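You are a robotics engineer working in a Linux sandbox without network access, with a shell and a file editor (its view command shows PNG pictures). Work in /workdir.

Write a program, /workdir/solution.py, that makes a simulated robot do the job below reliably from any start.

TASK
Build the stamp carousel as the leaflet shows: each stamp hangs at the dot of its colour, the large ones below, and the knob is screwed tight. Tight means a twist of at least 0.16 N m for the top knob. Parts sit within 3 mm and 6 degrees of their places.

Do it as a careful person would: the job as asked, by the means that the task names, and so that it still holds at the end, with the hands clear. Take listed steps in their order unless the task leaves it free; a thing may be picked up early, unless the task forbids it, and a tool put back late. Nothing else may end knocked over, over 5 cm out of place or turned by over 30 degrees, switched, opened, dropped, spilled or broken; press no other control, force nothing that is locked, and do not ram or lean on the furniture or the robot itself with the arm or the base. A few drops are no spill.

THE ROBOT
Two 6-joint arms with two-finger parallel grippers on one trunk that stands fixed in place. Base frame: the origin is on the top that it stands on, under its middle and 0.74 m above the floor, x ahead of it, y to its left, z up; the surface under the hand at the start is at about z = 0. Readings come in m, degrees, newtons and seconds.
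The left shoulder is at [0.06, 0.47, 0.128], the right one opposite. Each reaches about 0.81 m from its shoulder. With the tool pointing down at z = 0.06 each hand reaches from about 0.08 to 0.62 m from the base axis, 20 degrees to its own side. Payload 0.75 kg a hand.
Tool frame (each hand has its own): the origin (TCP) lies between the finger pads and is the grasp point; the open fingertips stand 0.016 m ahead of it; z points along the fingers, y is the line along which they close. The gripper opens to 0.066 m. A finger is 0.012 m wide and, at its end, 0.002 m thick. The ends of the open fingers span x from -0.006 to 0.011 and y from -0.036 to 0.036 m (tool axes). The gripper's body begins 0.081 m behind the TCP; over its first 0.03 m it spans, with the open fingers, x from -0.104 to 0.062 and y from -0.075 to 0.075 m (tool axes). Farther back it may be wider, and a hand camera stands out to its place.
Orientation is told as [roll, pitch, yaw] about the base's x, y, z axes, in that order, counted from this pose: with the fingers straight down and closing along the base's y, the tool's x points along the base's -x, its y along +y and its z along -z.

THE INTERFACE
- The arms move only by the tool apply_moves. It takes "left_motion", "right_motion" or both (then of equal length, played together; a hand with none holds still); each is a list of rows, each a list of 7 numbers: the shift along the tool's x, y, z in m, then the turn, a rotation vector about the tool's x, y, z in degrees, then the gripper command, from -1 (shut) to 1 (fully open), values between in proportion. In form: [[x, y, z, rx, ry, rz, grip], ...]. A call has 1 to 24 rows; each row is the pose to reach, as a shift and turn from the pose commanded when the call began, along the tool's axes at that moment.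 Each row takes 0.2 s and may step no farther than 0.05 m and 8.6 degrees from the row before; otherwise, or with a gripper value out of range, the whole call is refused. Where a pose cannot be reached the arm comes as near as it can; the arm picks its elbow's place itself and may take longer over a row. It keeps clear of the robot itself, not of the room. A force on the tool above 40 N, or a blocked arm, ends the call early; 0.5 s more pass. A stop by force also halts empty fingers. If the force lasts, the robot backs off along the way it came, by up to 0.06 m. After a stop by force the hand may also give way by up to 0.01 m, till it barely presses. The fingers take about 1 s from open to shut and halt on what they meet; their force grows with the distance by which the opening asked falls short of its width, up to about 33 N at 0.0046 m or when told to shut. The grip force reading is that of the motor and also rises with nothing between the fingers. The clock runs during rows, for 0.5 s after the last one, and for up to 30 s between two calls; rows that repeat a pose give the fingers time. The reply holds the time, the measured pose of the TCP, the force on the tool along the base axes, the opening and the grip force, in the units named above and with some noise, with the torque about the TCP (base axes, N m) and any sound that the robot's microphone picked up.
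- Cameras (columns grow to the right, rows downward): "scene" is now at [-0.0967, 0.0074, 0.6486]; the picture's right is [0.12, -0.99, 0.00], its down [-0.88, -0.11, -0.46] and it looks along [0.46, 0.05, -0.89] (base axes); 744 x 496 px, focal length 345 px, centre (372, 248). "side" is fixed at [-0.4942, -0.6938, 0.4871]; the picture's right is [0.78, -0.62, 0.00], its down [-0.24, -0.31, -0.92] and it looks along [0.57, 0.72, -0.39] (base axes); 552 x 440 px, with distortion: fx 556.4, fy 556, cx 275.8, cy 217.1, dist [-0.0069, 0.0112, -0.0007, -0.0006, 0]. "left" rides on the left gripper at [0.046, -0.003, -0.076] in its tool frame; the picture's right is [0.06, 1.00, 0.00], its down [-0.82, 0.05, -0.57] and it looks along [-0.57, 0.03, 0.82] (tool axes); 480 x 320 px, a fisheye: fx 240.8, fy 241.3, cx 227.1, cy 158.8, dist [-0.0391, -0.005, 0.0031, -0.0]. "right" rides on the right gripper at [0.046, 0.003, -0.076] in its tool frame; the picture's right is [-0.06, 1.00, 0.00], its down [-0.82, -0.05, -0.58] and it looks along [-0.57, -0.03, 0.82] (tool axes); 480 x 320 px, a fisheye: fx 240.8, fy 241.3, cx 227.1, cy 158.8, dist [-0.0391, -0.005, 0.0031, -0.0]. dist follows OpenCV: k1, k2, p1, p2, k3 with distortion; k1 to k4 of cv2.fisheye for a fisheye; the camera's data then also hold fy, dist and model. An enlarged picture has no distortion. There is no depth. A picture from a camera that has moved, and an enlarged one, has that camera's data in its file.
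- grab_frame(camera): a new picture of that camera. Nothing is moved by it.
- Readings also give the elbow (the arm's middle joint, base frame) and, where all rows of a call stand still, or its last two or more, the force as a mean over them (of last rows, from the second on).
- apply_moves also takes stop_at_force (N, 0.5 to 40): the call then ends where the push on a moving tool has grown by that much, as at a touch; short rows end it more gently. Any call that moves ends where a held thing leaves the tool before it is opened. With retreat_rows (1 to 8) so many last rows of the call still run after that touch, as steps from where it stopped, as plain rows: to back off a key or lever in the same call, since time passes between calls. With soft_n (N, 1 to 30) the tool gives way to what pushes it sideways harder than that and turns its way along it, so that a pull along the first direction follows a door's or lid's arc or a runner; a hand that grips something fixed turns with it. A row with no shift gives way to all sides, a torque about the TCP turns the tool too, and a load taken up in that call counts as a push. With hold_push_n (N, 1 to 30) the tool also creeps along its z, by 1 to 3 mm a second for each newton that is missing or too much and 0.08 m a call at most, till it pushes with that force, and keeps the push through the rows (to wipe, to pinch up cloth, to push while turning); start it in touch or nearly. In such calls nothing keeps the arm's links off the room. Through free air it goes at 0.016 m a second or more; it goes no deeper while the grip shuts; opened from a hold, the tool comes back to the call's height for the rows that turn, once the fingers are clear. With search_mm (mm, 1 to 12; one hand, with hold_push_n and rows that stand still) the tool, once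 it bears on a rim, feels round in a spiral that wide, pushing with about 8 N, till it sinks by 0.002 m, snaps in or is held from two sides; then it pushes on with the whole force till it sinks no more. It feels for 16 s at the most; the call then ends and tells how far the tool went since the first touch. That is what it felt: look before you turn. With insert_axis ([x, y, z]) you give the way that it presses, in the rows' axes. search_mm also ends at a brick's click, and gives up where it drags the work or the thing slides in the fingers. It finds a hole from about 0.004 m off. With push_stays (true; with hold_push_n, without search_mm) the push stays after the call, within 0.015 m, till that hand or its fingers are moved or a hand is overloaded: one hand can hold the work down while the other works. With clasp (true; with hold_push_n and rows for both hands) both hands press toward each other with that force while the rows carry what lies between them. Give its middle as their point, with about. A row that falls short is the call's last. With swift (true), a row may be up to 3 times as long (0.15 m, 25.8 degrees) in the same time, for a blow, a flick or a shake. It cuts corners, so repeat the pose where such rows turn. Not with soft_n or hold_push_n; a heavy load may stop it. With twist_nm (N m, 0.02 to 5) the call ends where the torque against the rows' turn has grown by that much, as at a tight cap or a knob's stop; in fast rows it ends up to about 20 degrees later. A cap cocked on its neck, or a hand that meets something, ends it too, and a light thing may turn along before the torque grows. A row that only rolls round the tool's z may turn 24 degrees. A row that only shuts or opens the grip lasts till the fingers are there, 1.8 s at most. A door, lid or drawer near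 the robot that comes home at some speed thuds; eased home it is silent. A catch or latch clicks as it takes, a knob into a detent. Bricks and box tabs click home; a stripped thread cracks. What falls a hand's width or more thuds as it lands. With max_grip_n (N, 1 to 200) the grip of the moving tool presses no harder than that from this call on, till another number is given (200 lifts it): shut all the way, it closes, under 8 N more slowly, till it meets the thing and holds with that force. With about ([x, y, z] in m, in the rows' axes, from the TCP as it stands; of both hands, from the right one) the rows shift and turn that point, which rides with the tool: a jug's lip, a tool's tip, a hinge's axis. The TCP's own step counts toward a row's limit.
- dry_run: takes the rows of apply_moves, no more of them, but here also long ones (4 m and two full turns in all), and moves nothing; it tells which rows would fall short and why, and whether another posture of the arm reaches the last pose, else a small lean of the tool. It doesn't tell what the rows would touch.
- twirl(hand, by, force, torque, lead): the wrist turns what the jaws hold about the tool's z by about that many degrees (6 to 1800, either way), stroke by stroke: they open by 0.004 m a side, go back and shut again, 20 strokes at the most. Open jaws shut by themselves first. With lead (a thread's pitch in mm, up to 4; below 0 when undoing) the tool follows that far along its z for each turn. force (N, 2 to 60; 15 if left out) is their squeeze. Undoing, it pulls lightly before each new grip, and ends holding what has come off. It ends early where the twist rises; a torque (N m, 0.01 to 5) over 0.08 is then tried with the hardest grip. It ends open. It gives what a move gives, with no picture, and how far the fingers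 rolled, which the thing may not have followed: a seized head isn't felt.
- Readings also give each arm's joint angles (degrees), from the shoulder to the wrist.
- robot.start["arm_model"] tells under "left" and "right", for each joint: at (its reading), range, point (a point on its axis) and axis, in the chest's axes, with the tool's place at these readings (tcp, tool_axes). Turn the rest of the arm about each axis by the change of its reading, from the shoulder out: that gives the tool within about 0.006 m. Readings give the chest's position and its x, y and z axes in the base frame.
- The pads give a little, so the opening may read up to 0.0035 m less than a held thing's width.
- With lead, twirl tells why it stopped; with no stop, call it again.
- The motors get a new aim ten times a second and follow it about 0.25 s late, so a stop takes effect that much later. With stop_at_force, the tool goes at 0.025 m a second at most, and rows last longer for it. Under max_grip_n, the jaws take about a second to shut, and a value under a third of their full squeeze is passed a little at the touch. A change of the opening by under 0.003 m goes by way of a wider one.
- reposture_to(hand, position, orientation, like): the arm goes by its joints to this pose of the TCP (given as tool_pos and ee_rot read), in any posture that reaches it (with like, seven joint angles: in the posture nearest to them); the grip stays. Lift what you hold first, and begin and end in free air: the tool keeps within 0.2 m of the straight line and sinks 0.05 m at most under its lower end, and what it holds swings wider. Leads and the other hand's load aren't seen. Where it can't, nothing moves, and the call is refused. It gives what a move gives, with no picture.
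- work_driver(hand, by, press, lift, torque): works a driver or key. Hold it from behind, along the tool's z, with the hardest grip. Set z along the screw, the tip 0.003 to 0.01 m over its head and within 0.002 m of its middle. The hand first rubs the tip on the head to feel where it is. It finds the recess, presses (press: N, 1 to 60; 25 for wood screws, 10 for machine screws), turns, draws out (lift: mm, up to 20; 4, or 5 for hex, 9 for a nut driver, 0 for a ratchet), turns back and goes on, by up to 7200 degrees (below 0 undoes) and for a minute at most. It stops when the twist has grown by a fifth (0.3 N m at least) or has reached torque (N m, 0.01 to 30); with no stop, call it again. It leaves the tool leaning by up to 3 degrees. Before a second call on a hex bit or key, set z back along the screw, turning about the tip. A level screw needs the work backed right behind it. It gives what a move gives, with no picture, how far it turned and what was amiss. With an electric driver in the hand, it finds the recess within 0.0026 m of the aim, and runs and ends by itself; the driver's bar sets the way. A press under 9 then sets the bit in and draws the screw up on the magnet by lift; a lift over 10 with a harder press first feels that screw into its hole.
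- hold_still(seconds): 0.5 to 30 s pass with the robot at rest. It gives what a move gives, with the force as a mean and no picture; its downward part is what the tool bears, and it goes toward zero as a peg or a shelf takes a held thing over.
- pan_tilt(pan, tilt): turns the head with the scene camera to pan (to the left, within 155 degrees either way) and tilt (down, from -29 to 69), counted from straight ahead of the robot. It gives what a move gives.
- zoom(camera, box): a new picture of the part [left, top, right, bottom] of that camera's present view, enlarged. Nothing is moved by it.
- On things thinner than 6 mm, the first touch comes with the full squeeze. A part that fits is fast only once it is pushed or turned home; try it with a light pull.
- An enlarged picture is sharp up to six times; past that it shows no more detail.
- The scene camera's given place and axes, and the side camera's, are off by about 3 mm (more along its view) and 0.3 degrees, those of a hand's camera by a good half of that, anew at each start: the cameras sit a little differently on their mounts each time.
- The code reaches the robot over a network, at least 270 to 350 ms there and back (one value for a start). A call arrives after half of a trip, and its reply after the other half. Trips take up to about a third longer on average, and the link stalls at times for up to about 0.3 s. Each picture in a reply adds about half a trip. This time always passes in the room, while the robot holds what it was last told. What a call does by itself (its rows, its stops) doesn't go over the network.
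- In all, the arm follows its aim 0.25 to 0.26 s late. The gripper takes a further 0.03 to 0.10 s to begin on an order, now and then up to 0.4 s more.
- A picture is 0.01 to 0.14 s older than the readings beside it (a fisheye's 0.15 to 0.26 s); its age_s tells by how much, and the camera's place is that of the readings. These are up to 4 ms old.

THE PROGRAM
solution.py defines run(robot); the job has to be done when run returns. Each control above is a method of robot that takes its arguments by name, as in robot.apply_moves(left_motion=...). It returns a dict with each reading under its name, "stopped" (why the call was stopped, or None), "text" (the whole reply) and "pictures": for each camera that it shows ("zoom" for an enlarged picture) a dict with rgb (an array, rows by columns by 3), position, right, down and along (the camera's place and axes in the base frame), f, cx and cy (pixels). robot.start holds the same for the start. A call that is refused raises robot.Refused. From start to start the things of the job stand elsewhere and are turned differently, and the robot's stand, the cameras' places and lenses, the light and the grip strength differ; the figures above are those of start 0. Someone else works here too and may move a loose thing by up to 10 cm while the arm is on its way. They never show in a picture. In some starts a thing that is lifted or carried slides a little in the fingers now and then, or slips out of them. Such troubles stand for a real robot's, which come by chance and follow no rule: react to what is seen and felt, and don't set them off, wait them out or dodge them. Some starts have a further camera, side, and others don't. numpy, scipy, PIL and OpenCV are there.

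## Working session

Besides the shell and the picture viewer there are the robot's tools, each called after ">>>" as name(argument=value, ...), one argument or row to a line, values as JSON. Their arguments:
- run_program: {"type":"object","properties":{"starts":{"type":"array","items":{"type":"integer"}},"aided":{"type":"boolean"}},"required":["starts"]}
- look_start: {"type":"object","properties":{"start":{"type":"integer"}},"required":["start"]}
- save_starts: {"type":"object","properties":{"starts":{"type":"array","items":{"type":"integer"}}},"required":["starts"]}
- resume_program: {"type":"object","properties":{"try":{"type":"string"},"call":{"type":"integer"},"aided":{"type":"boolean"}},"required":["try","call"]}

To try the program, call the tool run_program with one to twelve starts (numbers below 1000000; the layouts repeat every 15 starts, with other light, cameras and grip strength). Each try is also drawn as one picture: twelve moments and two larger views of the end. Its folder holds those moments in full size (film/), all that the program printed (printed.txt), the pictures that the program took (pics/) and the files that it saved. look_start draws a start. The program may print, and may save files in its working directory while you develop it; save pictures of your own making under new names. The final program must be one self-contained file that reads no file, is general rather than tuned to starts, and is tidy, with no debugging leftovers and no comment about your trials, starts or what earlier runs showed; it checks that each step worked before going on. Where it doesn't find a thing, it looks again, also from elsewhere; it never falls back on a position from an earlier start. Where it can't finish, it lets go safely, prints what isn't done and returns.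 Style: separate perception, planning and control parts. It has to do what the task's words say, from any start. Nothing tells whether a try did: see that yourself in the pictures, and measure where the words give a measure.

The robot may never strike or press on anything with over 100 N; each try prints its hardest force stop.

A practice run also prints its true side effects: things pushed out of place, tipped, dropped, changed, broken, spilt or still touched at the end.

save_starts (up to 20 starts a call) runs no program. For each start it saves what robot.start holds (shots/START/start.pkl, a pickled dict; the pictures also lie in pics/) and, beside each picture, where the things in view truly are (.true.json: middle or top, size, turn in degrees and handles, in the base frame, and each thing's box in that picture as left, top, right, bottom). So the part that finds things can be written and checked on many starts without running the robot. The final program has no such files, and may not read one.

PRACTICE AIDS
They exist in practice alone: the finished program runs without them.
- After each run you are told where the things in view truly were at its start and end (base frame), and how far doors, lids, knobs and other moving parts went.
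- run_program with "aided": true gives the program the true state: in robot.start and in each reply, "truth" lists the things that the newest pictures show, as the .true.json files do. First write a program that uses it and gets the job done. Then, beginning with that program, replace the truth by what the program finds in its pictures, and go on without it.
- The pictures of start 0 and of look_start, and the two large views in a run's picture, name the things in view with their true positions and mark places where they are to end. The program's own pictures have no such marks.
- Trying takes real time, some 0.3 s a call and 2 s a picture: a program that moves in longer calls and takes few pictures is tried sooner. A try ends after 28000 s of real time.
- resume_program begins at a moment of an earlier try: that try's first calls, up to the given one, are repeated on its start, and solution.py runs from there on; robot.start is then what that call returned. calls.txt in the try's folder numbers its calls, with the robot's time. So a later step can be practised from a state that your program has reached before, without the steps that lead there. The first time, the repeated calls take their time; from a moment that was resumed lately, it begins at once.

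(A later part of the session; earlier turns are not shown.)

```bash
cd /workdir; cat src/80_steps.py src/90_job.py
```

```text
# =============================================================================
# Control: the steps of the leaflet
# =============================================================================


class Threader:
    """Puts sleeves, wheels and the knob over the post."""

    OVERLAP = 7.5 * MM

    def __init__(self, handler):
        self.handler, self.world, self.foot = handler, handler.world, handler.world.foot
        self.arm = self.part = self.towards = self.aside = None

    def at(self, height, aside=(0, 0, 0)):
        """The tool's pose that has the held part on the post's line at a height."""
        return carrying(self.part.local, Pose(self.foot.pose(UP * height) + aside), self.towards)

    def look(self):
        """Sees the held part and the post's tip from the hand and from the head."""
        world, tip = self.world, self.foot.pose(UP * POST_TOP)
        view = self.arm.camera.view([tip + UP * 0.045, tip - UP * 0.02], 0.025)
        self.handler.check_load(self.arm, view)
        seen = world.sight(view, self.foot, slack=spread([2, 2, 0], 0))
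        if world.small_wheel.fitted:
            seen = world.sight_wheel(view, world.small_wheel) or seen
        else:
            world.sight(world.overhead.view(self.part.skin, 0.01), self.part)
        if not seen and not isinstance(self.part, Wheel):
            raise Setback(f"the post does not show under the {self.part.name}")

    def start(self, part):
        """Gets a part's bore over the post's tip."""
        handler, world, foot = self.handler, self.world, self.foot
        arm = handler.fetch(part, foot.pose(UP * (POST_TOP + 0.008)), handler.arms.values())
        self.arm, self.part = arm, part
        foot.loosen(spread([1, 1, 0], 0))
        world.sight(world.overhead.view(foot.skin, 0.005), foot, slack=spread([5, 5, 0], 0))
        self.towards = Planner(world, arm.hand, load=part, ignoring=[foot]).best_facing(
            Pose(foot.pose(UP * (POST_TOP + 0.01))))[1]
        arm.travel(self.at(POST_TOP + 0.022))
        self.check_load()
        for _ in range(2):
            arm.glide(self.at(POST_TOP + 0.007))
            for _ in range(2):
                self.look()
                arm.settle(self.at(POST_TOP + 0.006), part.local.p, 1.0, 2, tries=2)
            with arm.leaving_by(self.way_up):
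                if self.feel_in():
                    return
            arm.glide(*self.way_up())
        raise Setback(f"the {part.name} does not go over the post")

    def feel_in(self):
        """Comes down on the tip and rubs round in a spiral till the part sinks; whether it did."""
        spiral = [(0.8 + 0.11 * a) * MM * heading(a) for a in np.arange(27) * 40 * DEG]
        for asides in [[np.zeros(3)], *itertools.batched(spiral, 3)]:
            self.arm.glide(*(self.at(POST_TOP - self.OVERLAP, a) for a in asides), pace=0.003)
            self.aside = np.mean(asides, axis=0)
            if self.started:
                self.check_load()
                break
        return self.started

    @property
    def started(self):
        bottom = self.foot.pose.inv()(self.part.pose.p)
        return bottom[2] < POST_TOP - 4 * MM and norm(bottom[:2]) < 5 * MM

    def check_load(self):
        self.handler.check_load(self.arm, self.arm.camera.view(self.part.skin, 0.01))

    def way_up(self):
        return [self.arm.pose + UP * max(POST_TOP + 0.015 - self.part.pose.p[2], 0.01)]

    def thread(self, part):
        """Leads a sleeve or wheel down the post in a light grip, and sees that it is seated."""
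        world, foot = self.world, self.foot
        self.start(part)
        arm = self.arm
        clearance = Planner(world, arm.hand, opening_for(arm.girth), ignoring=[part], margin=0.003)
        heights = np.arange(part.kind.seat + 3, 160, 3) * MM
        lowest = max([heights[0]] + [h + 3 * MM for h in heights
                                     if clearance.cost(self.at(h)) > UNFIT])
        with arm.leaving_by(self.way_up):
            arm.grip(0, LIGHT_GRIP)
            self.lower(lowest)
        seat = Pose(UP * part.kind.seat * MM, turn(UP * (part.pose.yaw - foot.pose.yaw)))
        part.place(foot, seat, spread(0.2, [0.4, 0.4, 4 * isinstance(part, Wheel)]))
        arm.release()
        back = -unit(flat(arm.pose.axis))
        arm.glide(arm.pose + 0.02 * back + UP * 0.01, arm.pose + 0.05 * back + UP * 0.035,
                  pace=0.012)
        self.handler.park()
        if not world.sight(world.overhead.view(part.skin, 0.01), part, least=0.45):
            world.lose(part)
            raise Setback(f"the {part.name} does not show on its seat")

    def stand_knob(self):
        """Leaves the knob standing on the start of its thread."""
        knob = self.world.knob
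        self.start(knob)
        knob.place(self.foot, Pose(UP * KNOB.seat * MM), spread([0.4, 0.4, 1.5], [1, 1, 0]))
        self.arm.release()
        self.arm.glide(self.arm.pose + HOVER)

    def lower(self, lowest):
        """Goes down in short stretches, feeling sideways where the part catches."""
        catches = 0
        while (height := self.part.pose.p[2]) > lowest + 5 * MM:
            if catches > 6:
                self.arm.grip(0, FIRM_GRIP)
                raise Setback(f"the {self.part.name} sticks on the post")
            stretch = 0.007 if catches else 0.012 if height > 0.16 else 0.03
            feeler = 2 * MM * heading(2.5 * catches) * (catches > 0)
            goal = max(lowest, height - stretch)
            self.arm.glide(self.at(goal, self.aside + feeler), pace=0.005)
            if height > 0.16:
                self.check_load()
            catches = catches + 1 if self.part.pose.p[2] > goal + 3.5 * MM else 0


class Hanger:
    """Hangs the stamps of one wheel."""

    NUDGE = 1.6 * MM

    def __init__(self, handler, wheel):
        self.handler, self.world, self.wheel = handler, handler.world, wheel
        self.plans = {arm: Hanging(self.world, hand, wheel) for hand, arm in handler.arms.items()}
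        self.arm = handler.stamp_arm
        self.stamp = self.towards = None

    @property
    def plan(self):
        return self.plans[self.arm]

    def at(self, *where):
        return carrying(self.stamp.local, self.plan.place(*where), self.towards)

    def look(self):
        """Sees the held stamp and the wheel in one picture."""
        view = self.arm.camera.view([self.wheel.pose.p, *self.stamp.skin], 0.025)
        if self.stamp.held:
            self.handler.check_load(self.arm, view)
        if not self.world.sight_wheel(view, self.wheel):
            raise Setback(f"the {self.wheel.name} does not stand as expected")
        return view

    def way_out(self):
        if not self.stamp.held:
            return [self.arm.pose + HOVER]
        angle = wrap(bearing(self.stamp.pose.p - self.wheel.pose.p) - self.plan.station)
        return [self.at(angle, self.wheel.plate.seat + 2 * MM), self.at(angle, self.plan.outside)]

    def due(self, but=None):
        """The stamps to deal with next: those in hand come first, toppled and lost ones last."""
        def rank(s):
            ready = s.loose and self.plan.reachable(s)
            return [s.held, s.fitted, ready and s.standing, ready, True].index(True)

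        undone = [s for s in self.wheel.stamps if s is not but and not self.wheel.holds(s)]
        return [s for s in undone if rank(s) == min(map(rank, undone))]

    def choose(self):
        """The stamp to take, and those whose slots it is to bring round; it may change the arm."""
        if not any(stamp.held or stamp.fitted for stamp in self.due()):
            self.handler.take_stock([stamp for wheel in self.world.wheels
                                     for stamp in wheel.stamps if stamp.loose])
            self.handler.find(*(list(filter(self.plan.reachable, self.due())) or self.due()))
        cost, stamp = self.plan.next_stamp(self.due())
        if cost < UNFIT:
            return [stamp, *(other for other in self.due(but=stamp) if not other.fitted)]
        if stamp.fitted:
            self.arm = min(self.plans, key=lambda arm: abs(self.plans[arm].angle(stamp)))
            return [stamp]
        if stamp.held:
            self.handler.set_down(self.handler.arms[stamp.parent.hand])
        if not (cranking := self.plan.cranking(stamp)):
            raise Setback(f"the slot of the {stamp.name} cannot be reached")
        return cranking

    def hang_next(self):
        stamp, *later = self.choose()
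        handler, arm, plan, wheel = self.handler, self.arm, self.plan, self.wheel
        self.stamp = stamp
        in_slot = stamp.fitted
        if in_slot:
            wheel.crept.discard(stamp)
            way = plan_grasp(self.world, [arm.hand], stamp, stamp.kind.leans)
            if not way:
                raise Setback(f"the {stamp.name} cannot be taken on the wheel")
            handler.take(arm, stamp, way[1], lift=6 * MM)
        else:
            handler.fetch(stamp, plan.place(0, plan.outside, 0.05).p, [arm])
        seat, entry = wheel.plate.seat, plan.angle(stamp)
        release = plan.release_angle(stamp, later)
        planner = Planner(self.world, arm.hand, load=stamp, ignoring=[wheel, *wheel.stamps])
        self.towards = planner.best_facing(
            plan.place(release, seat, 0), plan.place((entry + release) / 2, seat),
            plan.place(entry, seat), plan.place(entry, seat if in_slot else plan.outside))[1]
        if not in_slot:
            self.line_up()
        with arm.leaving_by(self.way_out):
            self.slide_home(release)
        self.let_go()

    def line_up(self):
        """Brings the stamp's neck before the mouth of its slot."""
        arm, plan, stamp = self.arm, self.plan, self.stamp
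        arm.travel(self.at(plan.angle(stamp), plan.outside))
        self.look()
        mouth = self.at(plan.angle(stamp), self.wheel.plate.radius + 7 * MM)
        arm.glide(mouth)
        arm.settle(mouth, stamp.local(UP * 0.024), 1.5, 2)

    def slide_home(self, release):
        """Slides the neck in, turns the wheel with it, and lowers it against the slot's end."""
        arm, plan, stamp, seat = self.arm, self.plan, self.stamp, self.wheel.plate.seat
        entry = plan.angle(stamp)
        arm.glide(*(self.at(angle, seat + 2.5 * MM) for angle in np.linspace(entry, release, 9)),
                  self.at(release, seat + 0.8 * MM, 6 * MM), pace=0.006)
        self.wheel.spin(release - entry)
        self.look()
        if norm(stamp.misfit[:2]) > 7 * MM:
            raise Setback(f"the {stamp.name} has not gone into its slot")
        release = plan.angle(stamp)
        arm.settle(self.at(release, seat + 0.3 * MM, 5 * MM), stamp.local(UP * HEAD_BOTTOM), 1.2, 2)
        arm.glide(*(self.at(release, seat - self.NUDGE, raised) for raised in (3 * MM, 0)),
                  pace=0.003)

    def let_go(self):
        arm, stamp = self.arm, self.stamp
        stamp.attach(self.wheel)
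        stamp.local = stamp.local + UP * -stamp.misfit[2]
        stamp.loosen(stamp.sway(1, 1.5))
        arm.release()
        arm.glide(arm.pose + UP * 0.028, pace=0.012)
        if not self.world.sight(self.look(), stamp, slack=stamp.sway(2, 5), least=0.5):
            self.world.lose(stamp)
        if not self.wheel.holds(stamp):
            raise Setback(f"the {stamp.name} does not hang right")


class Tightener:
    """Screws down the knob that stands on the post."""

    STROKE = 160
    HOME = 171.2 * MM
    TWIST = 0.3

    def __init__(self, handler):
        self.handler, self.world, self.knob = handler, handler.world, handler.world.knob
        self.arm = handler.nearest_arm(self.knob.handle)
        self.drags = []

    def round_knob(self, R):
        """The tool's pose, with axes near R, that is in line with the post and about the knob."""
        R = turn(swing(R[:, 2], -UP)) @ R
        return Pose(self.knob.handle - R @ KNOB.pad, R)

    def look(self):
        """Sees the knob, against the small wheel; how high it stands on the post."""
        world, knob = self.world, self.knob
        view = self.arm.camera.view(world.small_wheel.skin, 0.005)
        world.foot.loosen(spread([1, 1, 0], [0, 0, 2]))
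        knob.loosen(spread([0.1, 0.1, 1], 0.2))
        world.sight_wheel(view, world.small_wheel)
        if not world.sight(view, knob, slack=knob.sway(2, 3)):
            world.lose(knob)
            raise Setback("the knob does not show on the post")
        return knob.local.p[2]

    def pull_tight(self):
        """Turns on in small steps with a firm grip while the knob resists; whether it got tight."""
        arm, twists = self.arm, []
        arm.grip(0, FIRM_GRIP + 5)
        while len(twists) < 2 or (np.mean(twists[-2:]) > 0.06 and len(twists) < 24):
            arm.roll(3)
            twists.append(arm.twist - np.median(self.drags))
            if sum(twists[-3:]) / 3 >= self.TWIST:
                return True
        return False

    def run_down(self):
        """Turns the knob in a grip light enough to slip at the end, then pulls it tight."""
        arm, heights = self.arm, []
        for stroke in range(1, 25):
            stalled = stroke % 6 == 0 and heights[-1] > max(heights[-5] - 0.7 * MM, self.HOME)
            if not stalled:
                arm.grip((KNOB.grip_width + 10) * MM)
            arm.roll(-self.STROKE / 2 - arm.tool.q[5] / DEG)
            self.drags.append(abs(arm.twist))
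            heights.append(self.look())
            arm.settle(self.round_knob(arm.pose.R), KNOB.pad, 1.2, 1.5)
            if heights[-1] < self.HOME and self.pull_tight():
                return
            arm.grip(0, LIGHT_GRIP)
            arm.roll(self.STROKE / 2 - arm.tool.q[5] / DEG)
        raise Setback("the knob does not get tight")

    def tighten(self):
        arm, knob = self.arm, self.knob
        axes = leaning(bearing(knob.handle - arm.chain.shoulder), 0)
        self.handler.park(but=arm)
        arm.open_for(KNOB.grip_width * MM)
        arm.travel(self.round_knob(axes) + HOVER)
        self.look()
        try:
            arm.glide(self.round_knob(axes))
            self.run_down()
        finally:
            arm.release()
            arm.glide(arm.pose + HOVER)


class Job:
    """Works through the leaflet, and picks up the work again after a setback."""

    MOST_IDLE_STEPS = 12
    MOST_IDLE_SECONDS = 700

    def __init__(self, robot):
        self.handler = Handler(robot)
        self.world = self.handler.world
        self.troubles = (Setback, robot.Refused, ValueError)
        self.measured, self.inspected = [], []
        self.tight = False

    def steps_left(self):
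        """(what, how) for each step that is not done, in the leaflet's order."""
        handler, world = self.handler, self.world
        if not handler.stamp_arm:
            yield "finding the parts", handler.survey
        for sleeve, wheel in zip((world.short_sleeve, world.long_sleeve), world.wheels):
            for part in (sleeve, wheel):
                if not part.fitted:
                    yield f"putting on the {part.name}", partial(self.thread, part)
            names = [stamp.name for stamp in wheel.stamps if not wheel.holds(stamp)]
            if wheel not in self.inspected:
                if names:
                    yield f"hanging the {', '.join(names)}", partial(self.hang_next, wheel)
                yield f"checking the {wheel.name}", partial(self.inspect, wheel)
        if not world.knob.fitted:
            yield "putting on the knob", self.start_knob
        if not self.tight:
            yield "tightening the knob", self.tighten

    def progress(self):
        """A count that grows as the job gets on."""
        return len(self.inspected) + sum(
            part.bearer.holds(part) if isinstance(part.bearer, Wheel) else part.fitted
            for part in self.world.kit)

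    def review(self):
        """Steps back and looks at how things now stand."""
        self.handler.park()
        if not self.world.foot.lost:
            self.world.review_carousel()
        self.handler.take_stock([part for part in self.world.kit if part.loose and part.bearer])

    def thread(self, part):
        self.review()
        Threader(self.handler).thread(part)

    def hang_next(self, wheel):
        Hanger(self.handler, wheel).hang_next()

    def inspect(self, wheel):
        self.review()
        self.handler.take_stock(wheel.stamps)
        if wheel not in self.measured:
            self.world.measure_creep(wheel)
            self.measured.append(wheel)
        if all(map(wheel.holds, wheel.stamps)):
            self.inspected.append(wheel)

    def start_knob(self):
        Threader(self.handler).stand_knob()

    def tighten(self):
        Tightener(self.handler).tighten()
        self.tight = True

    def recover(self):
        self.review()
        if not self.world.searched:
            self.world.search()

    def finish(self):
        """Puts down whatever is held and takes the hands clear."""
        for _ in range(3):
            with suppress(*self.troubles):
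                for arm in self.handler.arms.values():
                    if arm.load:
                        self.handler.set_down(arm)
                return self.review()

    def report(self):
        """Takes a last look at the carousel and tells how the job stands."""
        fitted = [part for part in self.world.kit if part.fitted]
        left = [what for what, _ in self.steps_left()]
        left += [f"the {part.name} does not show in its place"
                 for part in self.world.unseen(fitted)]
        print(f"Not done: {'; '.join(left)}." if left else "The carousel is built, its knob tight.")

    def attempt(self, after_setback):
        """Tries the next step; whether it went well."""
        try:
            if after_setback:
                self.recover()
            _, step = next(self.steps_left())
            step()
        except self.troubles as trouble:
            print(f"Setback: {trouble}")
            return False
        return True

    def run(self):
        """Takes steps till the job is done or has not got on for long."""
        best, since, idle_steps, went_well = 0, self.world.clock, 0, True
        while (any(self.steps_left()) and idle_steps < self.MOST_IDLE_STEPS
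               and self.world.clock - since < self.MOST_IDLE_SECONDS):
            went_well = self.attempt(after_setback=not went_well)
            idle_steps += 1
            if self.progress() > best:
                best, since, idle_steps = self.progress(), self.world.clock, 0
        self.finish()
        self.report()


def run(robot):
    Job(robot).run()
```

```bash
cd /workdir/runs; for r in $(ls | cut -d_ -f1 | sort -u); do n=$(ls -d ${r}_* | wc -l); inj=$(cat ${r}_*/log.txt 2>/dev/null | grep -c INJECT); sl=$(cat ${r}_*/log.txt 2>/dev/null| grep -o "the [a-z ]* slipped" | sed -E 's/the (red|orange|yellow|green|teal|blue|purple|pink|white)? ?//; s/ slipped//' | sort | uniq -c | tr -s ' \n' ' '); echo "$r n=$n inj=$inj $sl"; done; cat ../src/10_geometry.py ../src/20_chain.py | grep -v '^$' | sed -n 1,175p
```

```text
002 n=1 inj=0 
003 n=1 inj=0 
004 n=3 inj=0 
005 n=1 inj=0 
006 n=6 inj=0 
007 n=1 inj=0 
008 n=12 inj=0 
009 n=1 inj=0 
010 n=2 inj=0 
011 n=3 inj=0 
012 n=1 inj=0 
013 n=1 inj=0 
014 n=1 inj=0 
015 n=3 inj=0 
016 n=9 inj=0 
017 n=6 inj=11  8 large stamp 4 small stamp 
018 n=1 inj=0 
019 n=10 inj=17  5 large stamp 2 large wheel 2 long sleeve 4 short sleeve 3 small stamp 3 small wheel 
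020 n=1 inj=0 
021 n=10 inj=0 
022 n=1 inj=0 
023 n=1 inj=0 
024 n=1 inj=0 
025 n=1 inj=0 
026 n=1 inj=0 
027 n=1 inj=0 
028 n=10 inj=20  1 knob 9 large stamp 2 large wheel 1 long sleeve 3 short sleeve 2 small stamp 2 small wheel 
029 n=12 inj=0  1 large wheel 1 small wheel 
030 n=10 inj=0  1 small wheel 
031 n=1 inj=0 
032 n=4 inj=0 
033 n=12 inj=21  12 large wheel 10 small wheel 
import itertools
import re
from contextlib import contextmanager, suppress
from dataclasses import dataclass
from functools import cache, partial
import cv2
import numpy as np
from scipy.linalg import block_diag
from scipy.optimize import linear_sum_assignment
from scipy.spatial.transform import Rotation
# =============================================================================
# Geometry
# =============================================================================
MM = 1e-3
DEG = np.pi / 180
UP = np.array([0.0, 0.0, 1.0])
TOOL_DOWN = np.diag([-1.0, 1.0, -1.0])
norm = np.linalg.norm
def unit(v):
    v = np.asarray(v, float)
    return v / np.maximum(norm(v, axis=-1, keepdims=True), 1e-12)
def skew(v):
    return np.array([[0, -v[2], v[1]], [v[2], 0, -v[0]], [-v[1], v[0], 0]])
def turn(v):
    """Rotation matrix of a rotation vector."""
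    angle = norm(v)
    if angle < 1e-12:
        return np.eye(3)
    k = skew(np.asarray(v) / angle)
    return np.eye(3) + np.sin(angle) * k + (1 - np.cos(angle)) * k @ k
def rotvec(R):
    return Rotation.from_matrix(R).as_rotvec()
def swing(a, b):
    """Rotation vector of the shortest turn that takes direction a to b."""
    c = np.cross(a, b)
    return unit(c) * np.arctan2(norm(c), np.dot(a, b))
def wrap(angle):
    return (angle + np.pi) % (2 * np.pi) - np.pi
def heading(angle):
    return np.array([np.cos(angle), np.sin(angle), 0.0])
def bearing(v):
    return float(np.arctan2(v[1], v[0]))
def flat(v):
    return np.asarray(v) * [1, 1, 0]
def leaning(towards, lean):
    """Tool axes with level jaws and the fingers leaning from straight down to a bearing."""
    return turn(UP * towards) @ turn([0, -lean, 0]) @ TOOL_DOWN
def spread(shift, angle):
    """Covariance of a pose from standard deviations in mm and degrees."""
    return np.diag(np.r_[np.ones(3) * shift * MM, np.ones(3) * angle * DEG] ** 2)
class Pose:
    """A rigid placement: position p and axes R."""
    def __init__(self, p=(0, 0, 0), R=None):
        self.p = np.array(p, float)
        self.R = np.eye(3) if R is None else np.array(R, float)
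    def __call__(self, points):
        return np.asarray(points) @ self.R.T + self.p
    def __matmul__(self, other):
        return Pose(self(other.p), self.R @ other.R)
    def __add__(self, shift):
        return Pose(self.p + shift, self.R)
    def inv(self):
        return Pose(-self.R.T @ self.p, self.R.T)
    def moved(self, step):
        """This pose after a shift and a turn about its origin, both in outer axes."""
        return Pose(self.p + step[:3], turn(step[3:]) @ self.R)
    def step_to(self, other):
        return np.r_[other.p - self.p, rotvec(other.R @ self.R.T)]
    def turned(self, v, about):
        R = turn(v)
        return Pose(about + R @ (self.p - about), R @ self.R)
    def towards(self, other, pitch, angle):
        """Even steps along the straight way to another pose, that one included."""
        step = self.step_to(other)
        count = int(max(norm(step[:3]) / pitch, norm(step[3:]) / angle)) + 1
        return [self.moved(step * (k + 1) / count) for k in range(count)]
    @property
    def axis(self):
        return self.R[:, 2]
    @property
    def tilt(self):
        return float(np.arccos(np.clip(self.R[2, 2], -1, 1)))
    @property
    def yaw(self):
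        return bearing(self.R[:, 0])
def carry_twist(origin, to):
    """Matrix that restates a small shift and turn about one point as one about another."""
    A = np.eye(6)
    A[:3, 3:] = -skew(np.asarray(to) - origin)
    return A
def turn_twist(R):
    """Matrix that restates a small shift and turn in outer axes."""
    return block_diag(R, R)
class Chain:
    """Kinematics of one arm: waist, shoulder, elbow, forearm roll, wrist bend and wrist roll."""
    def __init__(self, start, hand):
        model = start["arm_model"][hand]
        shoulder, elbow, wrist = (np.array(model["point"][k]) for k in (1, 3, 5))
        self.shoulder = shoulder + start["chest position"]
        self.upper, self.fore = norm(elbow - shoulder), norm(wrist - elbow)
        self.hand = norm(model["tcp"] - wrist)
        ahead = np.cross(model["axis"][1], UP)
        self.crook = (np.arctan2((elbow - shoulder) @ ahead, (elbow - shoulder)[2])
                      - model["at"][1] * DEG)
        self.limits = np.array(model["range"])[[0, 1, 3, 4, 5, 6]] * DEG
    def links(self, q):
        """The tool's pose, and each joint's axis with a point on it."""
        waist = turn(UP * q[0])
        elbow = self.shoulder + self.upper * waist @ turn([0, q[1] + self.crook, 0])[:, 2]
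        fore = waist @ turn([0, q[1] + q[2], 0]) @ turn(UP * q[3])
        wrist = elbow + self.fore * fore[:, 2]
        R = fore @ turn([0, q[4], 0]) @ turn(UP * q[5])
        axes = np.array([UP, waist[:, 1], waist[:, 1], fore[:, 2], fore[:, 1], R[:, 2]])
        points = np.array([self.shoulder, self.shoulder, elbow, wrist, wrist, wrist])
        return Pose(wrist + self.hand * R[:, 2], R), axes, points
    def pose(self, q):
        return self.links(q)[0]
    def jacobian(self, q):
        pose, axes, points = self.links(q)
        return np.vstack([np.cross(axes, pose.p - points).T, axes.T])
    def joints(self, pose):
        """Joint angles for a pose, with the elbow up and the wrist bent forwards."""
        d = pose.p - self.hand * pose.axis - self.shoulder
        a, b, c = self.upper, self.fore, norm(d)
        lift = np.arccos(np.clip((a * a + c * c - b * b) / (2 * a * c), -1, 1))
        bend = np.arccos(np.clip((c * c - a * a - b * b) / (2 * a * b), -1, 1))
        q = [bearing(d), np.arctan2(norm(d[:2]), d[2]) - lift - self.crook, bend + self.crook]
        W = (turn(UP * q[0]) @ turn([0, q[1] + q[2], 0])).T @ pose.R
        return np.array([*q, np.arctan2(W[1, 2], W[0, 2]), np.arccos(np.clip(W[2, 2], -1, 1)),
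                         np.arctan2(W[2, 1], -W[2, 0])])
    def loads(self, q):
        """Roughly the torque of the arm's own weight on each joint, in N m."""
        pose, axes, points = self.links(q)
        weights = [(6.0, points[2], 1), (8.0, points[3], 2), (3.4, pose.p, 5)]
        return np.array([sum(axes[j] @ np.cross(at - points[j], -w * UP)
                             for w, at, last in weights if j <= last) for j in range(6)])
```

```bash
cd /workdir/runs; for r in 029_start58 030_start71; do grep -n -B7 "wheel slipped" $r/log.txt | cut -c1-230; done; for r in 033_*; do echo $r $(grep -c INJECT $r/log.txt) $(grep -c "wheel slipped" $r/log.txt); done; cat ../dev/hook.py | head -70
```

```text
104-[66 108s]     grip (0, 25) 22.5 F [0.2, 2.0, 3.0] w 18.7
105-[67 109s]     glide miss [ 0.2  1.  -0.7] F [1.1, 2.0, -5.8] w 18.2 load [141.7 293.6  29.3] tilt 0.3 yaw 23.8 
106-[68 109s]       fit 116 scene FOOT 1 share 0.90 n 335 [-0.1  0.1  0.4] [-0.1 -0.   0. ] chi 0 0.1s
107-[68 109s]     seen foot scene [140.6   7.    0. ] tilt 0.1 yaw -0.0 
108-[68 109s]     route [[158.0, 258.0, 134.0], [132.0, 57.0, 253.0]] worst [0.0, 0.0, 0.0] 1.0s
109-[70 114s]   >> apply_moves stopped in row 11 (left hand): the held thing left the tool; the commanded pose is now the measured one
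110-[70 114s]   LOSE large wheel [161.5 151.3 180.8] tilt 0.3 yaw 23.3 
111:[71 116s] SETBACK the large wheel slipped out of the left hand
--
524-[332 499s]     glide miss [ 0.   1.4 -0.8] F [-0.6, 0.1, -5.4] w 18.5 load [ 17.7 203.5  29.2] tilt 0.1 yaw 58.9 
525-[333 499s]       fit 424 scene FOOT 1 share 0.71 n 94 [0.  0.  0.2] [-0. -0.  0.] chi 0 0.1s
526-[333 499s]       fit 425 scene FOOT 1 share 0.72 n 95 [0.  0.  0.1] [-0. -0.  0.] chi 0 0.0s
527-[333 499s]     seen foot scene [136.7   7.5   0.1] tilt 0.1 yaw -0.0 
528-[333 499s]     route [[18.0, 204.0, 54.0], [129.0, 57.0, 253.0]] worst [0.0, 0.0, 0.0] 0.6s
529-[335 504s]   >> apply_moves stopped in row 10 (left hand): the held thing left the tool; the commanded pose is now the measured one
530-[335 504s]   LOSE small wheel [ 90.2  78.6 168.3] tilt 0.4 yaw 72.0 
531:[336 505s] SETBACK the small wheel slipped out of the left hand
493-[300 461s]     glide miss [-0.9  0.1 -0.9] F [-1.1, 0.5, -5.6] w 18.8 load [ 43.1 170.1  29. ] tilt 0.2 yaw 69.1 err [ 4.2 -0.8 -0. ] true tilt 0
494-[301 461s]       fit 372 scene FOOT 1 share 0.76 n 104 [-0.  -0.  -0.1] [-0.  0. -0.] chi 0 0.2s
495-[301 461s]       fit 373 scene FOOT 1 share 0.76 n 104 [-0.  -0.  -0.1] [-0.  0. -0.] chi 0 0.1s
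496-[301 461s]     seen foot scene [150.2 -14.5   0.2] tilt 0.1 yaw -0.0 err [7.1 1.5 0.7] true tilt 0
497-[301 461s]     route [[43.0, 171.0, 54.0], [141.0, 36.0, 253.0]] worst [0.0, 0.0, 0.0] 0.8s
498-[303 466s]   >> apply_moves stopped in row 8 (left hand): the held thing left the tool; the commanded pose is now the measured one
499-[303 466s]   LOSE small wheel [ 88.5  72.3 129.5] tilt 0.6 yaw 76.6 no truth
500:[304 467s] SETBACK the small wheel slipped out of the left hand
033_start1 2 3
033_start10 2 2
033_start12 1 1
033_start13 2 2
033_start2 1 1
033_start3 1 1
033_start4 2 2
033_start5 2 2
033_start6 2 2
033_start7 2 2
033_start8 2 2
033_start9 2 2


# ---- development hooks
import pickle as _pk, os as _os, time as _time, traceback as _tb, io as _io, base64 as _b64, zlib as _zl
np.set_printoptions(suppress=True,linewidth=200,precision=2)
_S={'n':0,'call':0,'clock':0}
def _rec(*x):
    with open('rec.pkl','ab') as f: _pk.dump(_plain(x),f)
_NAMES={id(v.shape):k for k,v in list(globals().items()) if isinstance(v,Kind)}
_NAMES.update({id(s):'MAST%d'%k for k,(s,p) in enumerate(MAST)})
_NAMES[id(PEG)]='PEG'
_hs=hand_shape
def hand_shape(w):
    s=_hs(w); s._w=w; return s
def _plain(x):
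    if isinstance(x,Pose): return {'_':'Pose','p':x.p,'R':x.R}
    if isinstance(x,Shape): return {'_':'Shape','w':x._w} if hasattr(x,'_w') else {'_':'Shape','n':_NAMES.get(id(x))}
    if isinstance(x,Fingers): return {'_':'Fingers','w':x.sides[0][2,1]*2e-3}
    if isinstance(x,(list,tuple)): return type(x)(_plain(y) for y in x)
    if isinstance(x,dict): return {k:_plain(v) for k,v in x.items()}
    return x
def log(*a):
    with open('log.txt','a') as f: print('[%d %.0fs]'%(_S['call'],_S['clock']),*a,file=f)
def P(p): return '%s tilt %.1f yaw %.1f'%(np.round(p.p*1e3,1),p.tilt/DEG,p.yaw/DEG)
def TR(part):
    T=[t for t in (_S['robot'].truth or []) if part.kind.name in t['name']]
    if not T: return ''
    t=min(T,key=lambda t:norm(t['centre']-part.middle)); d=(part.middle-t['centre'])*1e3
    return 'err %s true tilt %s'%(np.round(d,1),t['tilt']) if norm(d)<25 else 'no truth'
_vi=View.__init__
def _vinit(self,picture,camera=None):
    _vi(self,picture,camera); self._id=picture.get('_id')
View.__init__=_vinit
_fit=fit_pose
def fit_pose(view,things,guess,cov,screens=(),*a,**k):
    t=_time.process_time(); f=_fit(view,things,guess,cov,screens,*a,**k); _S['n']+=1
    _rec('fit',_S['n'],getattr(view,'_id',None),view.pose,list(things),guess,cov,list(screens),f.pose,f.share,a,k)
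    s=f.step
    if k.get('tries')!=1: log('      fit',_S['n'],view.camera.name,_NAMES.get(id(things[0][0]),'?'),len(things),'share %.2f n %d'%(f.share,f.support),np.round(s[:3]*1e3,1),np.round(s[3:]/DEG,1),'chi %.0f'%(s@np.linalg.solve(cov,s)),'%.1fs'%(_time.process_time()-t))
    f._n=_S['n']; return f
class _Robot:
    def __init__(s,r):
        s._r=r; s.start=r.start; s.Refused=r.Refused; s.truth=r.start.get('truth'); _S['robot']=s
        for k,p in r.start.get('pictures',{}).items(): p['_id']='s'+k
        _rec('start',dict(r.start))
    def __getattr__(s,name):
        def f(**kw):
            assert _S['clock']<globals().get('CAP',2200), 'dev cap'
            try: r=getattr(s._r,name)(**kw)
            except s.Refused as e: log('REFUSED',name,e); raise
            _S['call']+=1; _S['clock']=r.get('clock',_S['clock']); s.last=r
            if r.get('truth'): s.truth=r['truth']
            for p in r.get('pictures',{}).values():
                p['_id']=_S['call']; q=dict(p); q['rgb']=cv2.imencode('.jpg',np.asarray(p['rgb']),[1,96,cv2.IMWRITE_JPEG_SAMPLING_FACTOR,cv2.IMWRITE_JPEG_SAMPLING_FACTOR_444])[1].tobytes(); _rec('pic',_S['call'],kw,q)
            _rec('call',_S['call'],name,kw,{k:v for k,v in r.items() if k!='pictures' and 'of its own' not in k})
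            odd=[l for l in r['text'].split('\n') if not l.startswith(('clock','left_','right_','chest','head pan','stops so far','hardest','every row')) and 'joints allow' not in l and 'of its own' not in l and l.strip()]
            if odd and name not in('grab_frame','zoom'): log('  >>',name,' | '.join(odd)[:600])
            return r
        return f
_send=Arm.send
def _send2(self,commands,**o):
    q0=self.tool.q
    try: _send(self,commands,**o)
    finally:
        F=_S['robot'].last.get(self.hand+'_wrist_force')
        _rec('move',_S['call'],self.hand,q0,self.chain.joints(commands[-1]),self.tool.q,self.in_step and not o,self.chain.loads(self.tool.q),self.pose,F,self.tool.width)
Arm.send=_send2
def _wrap(cls,name,after=None,before=None):
    if not hasattr(cls,name): return
    g=getattr(cls,name)
```

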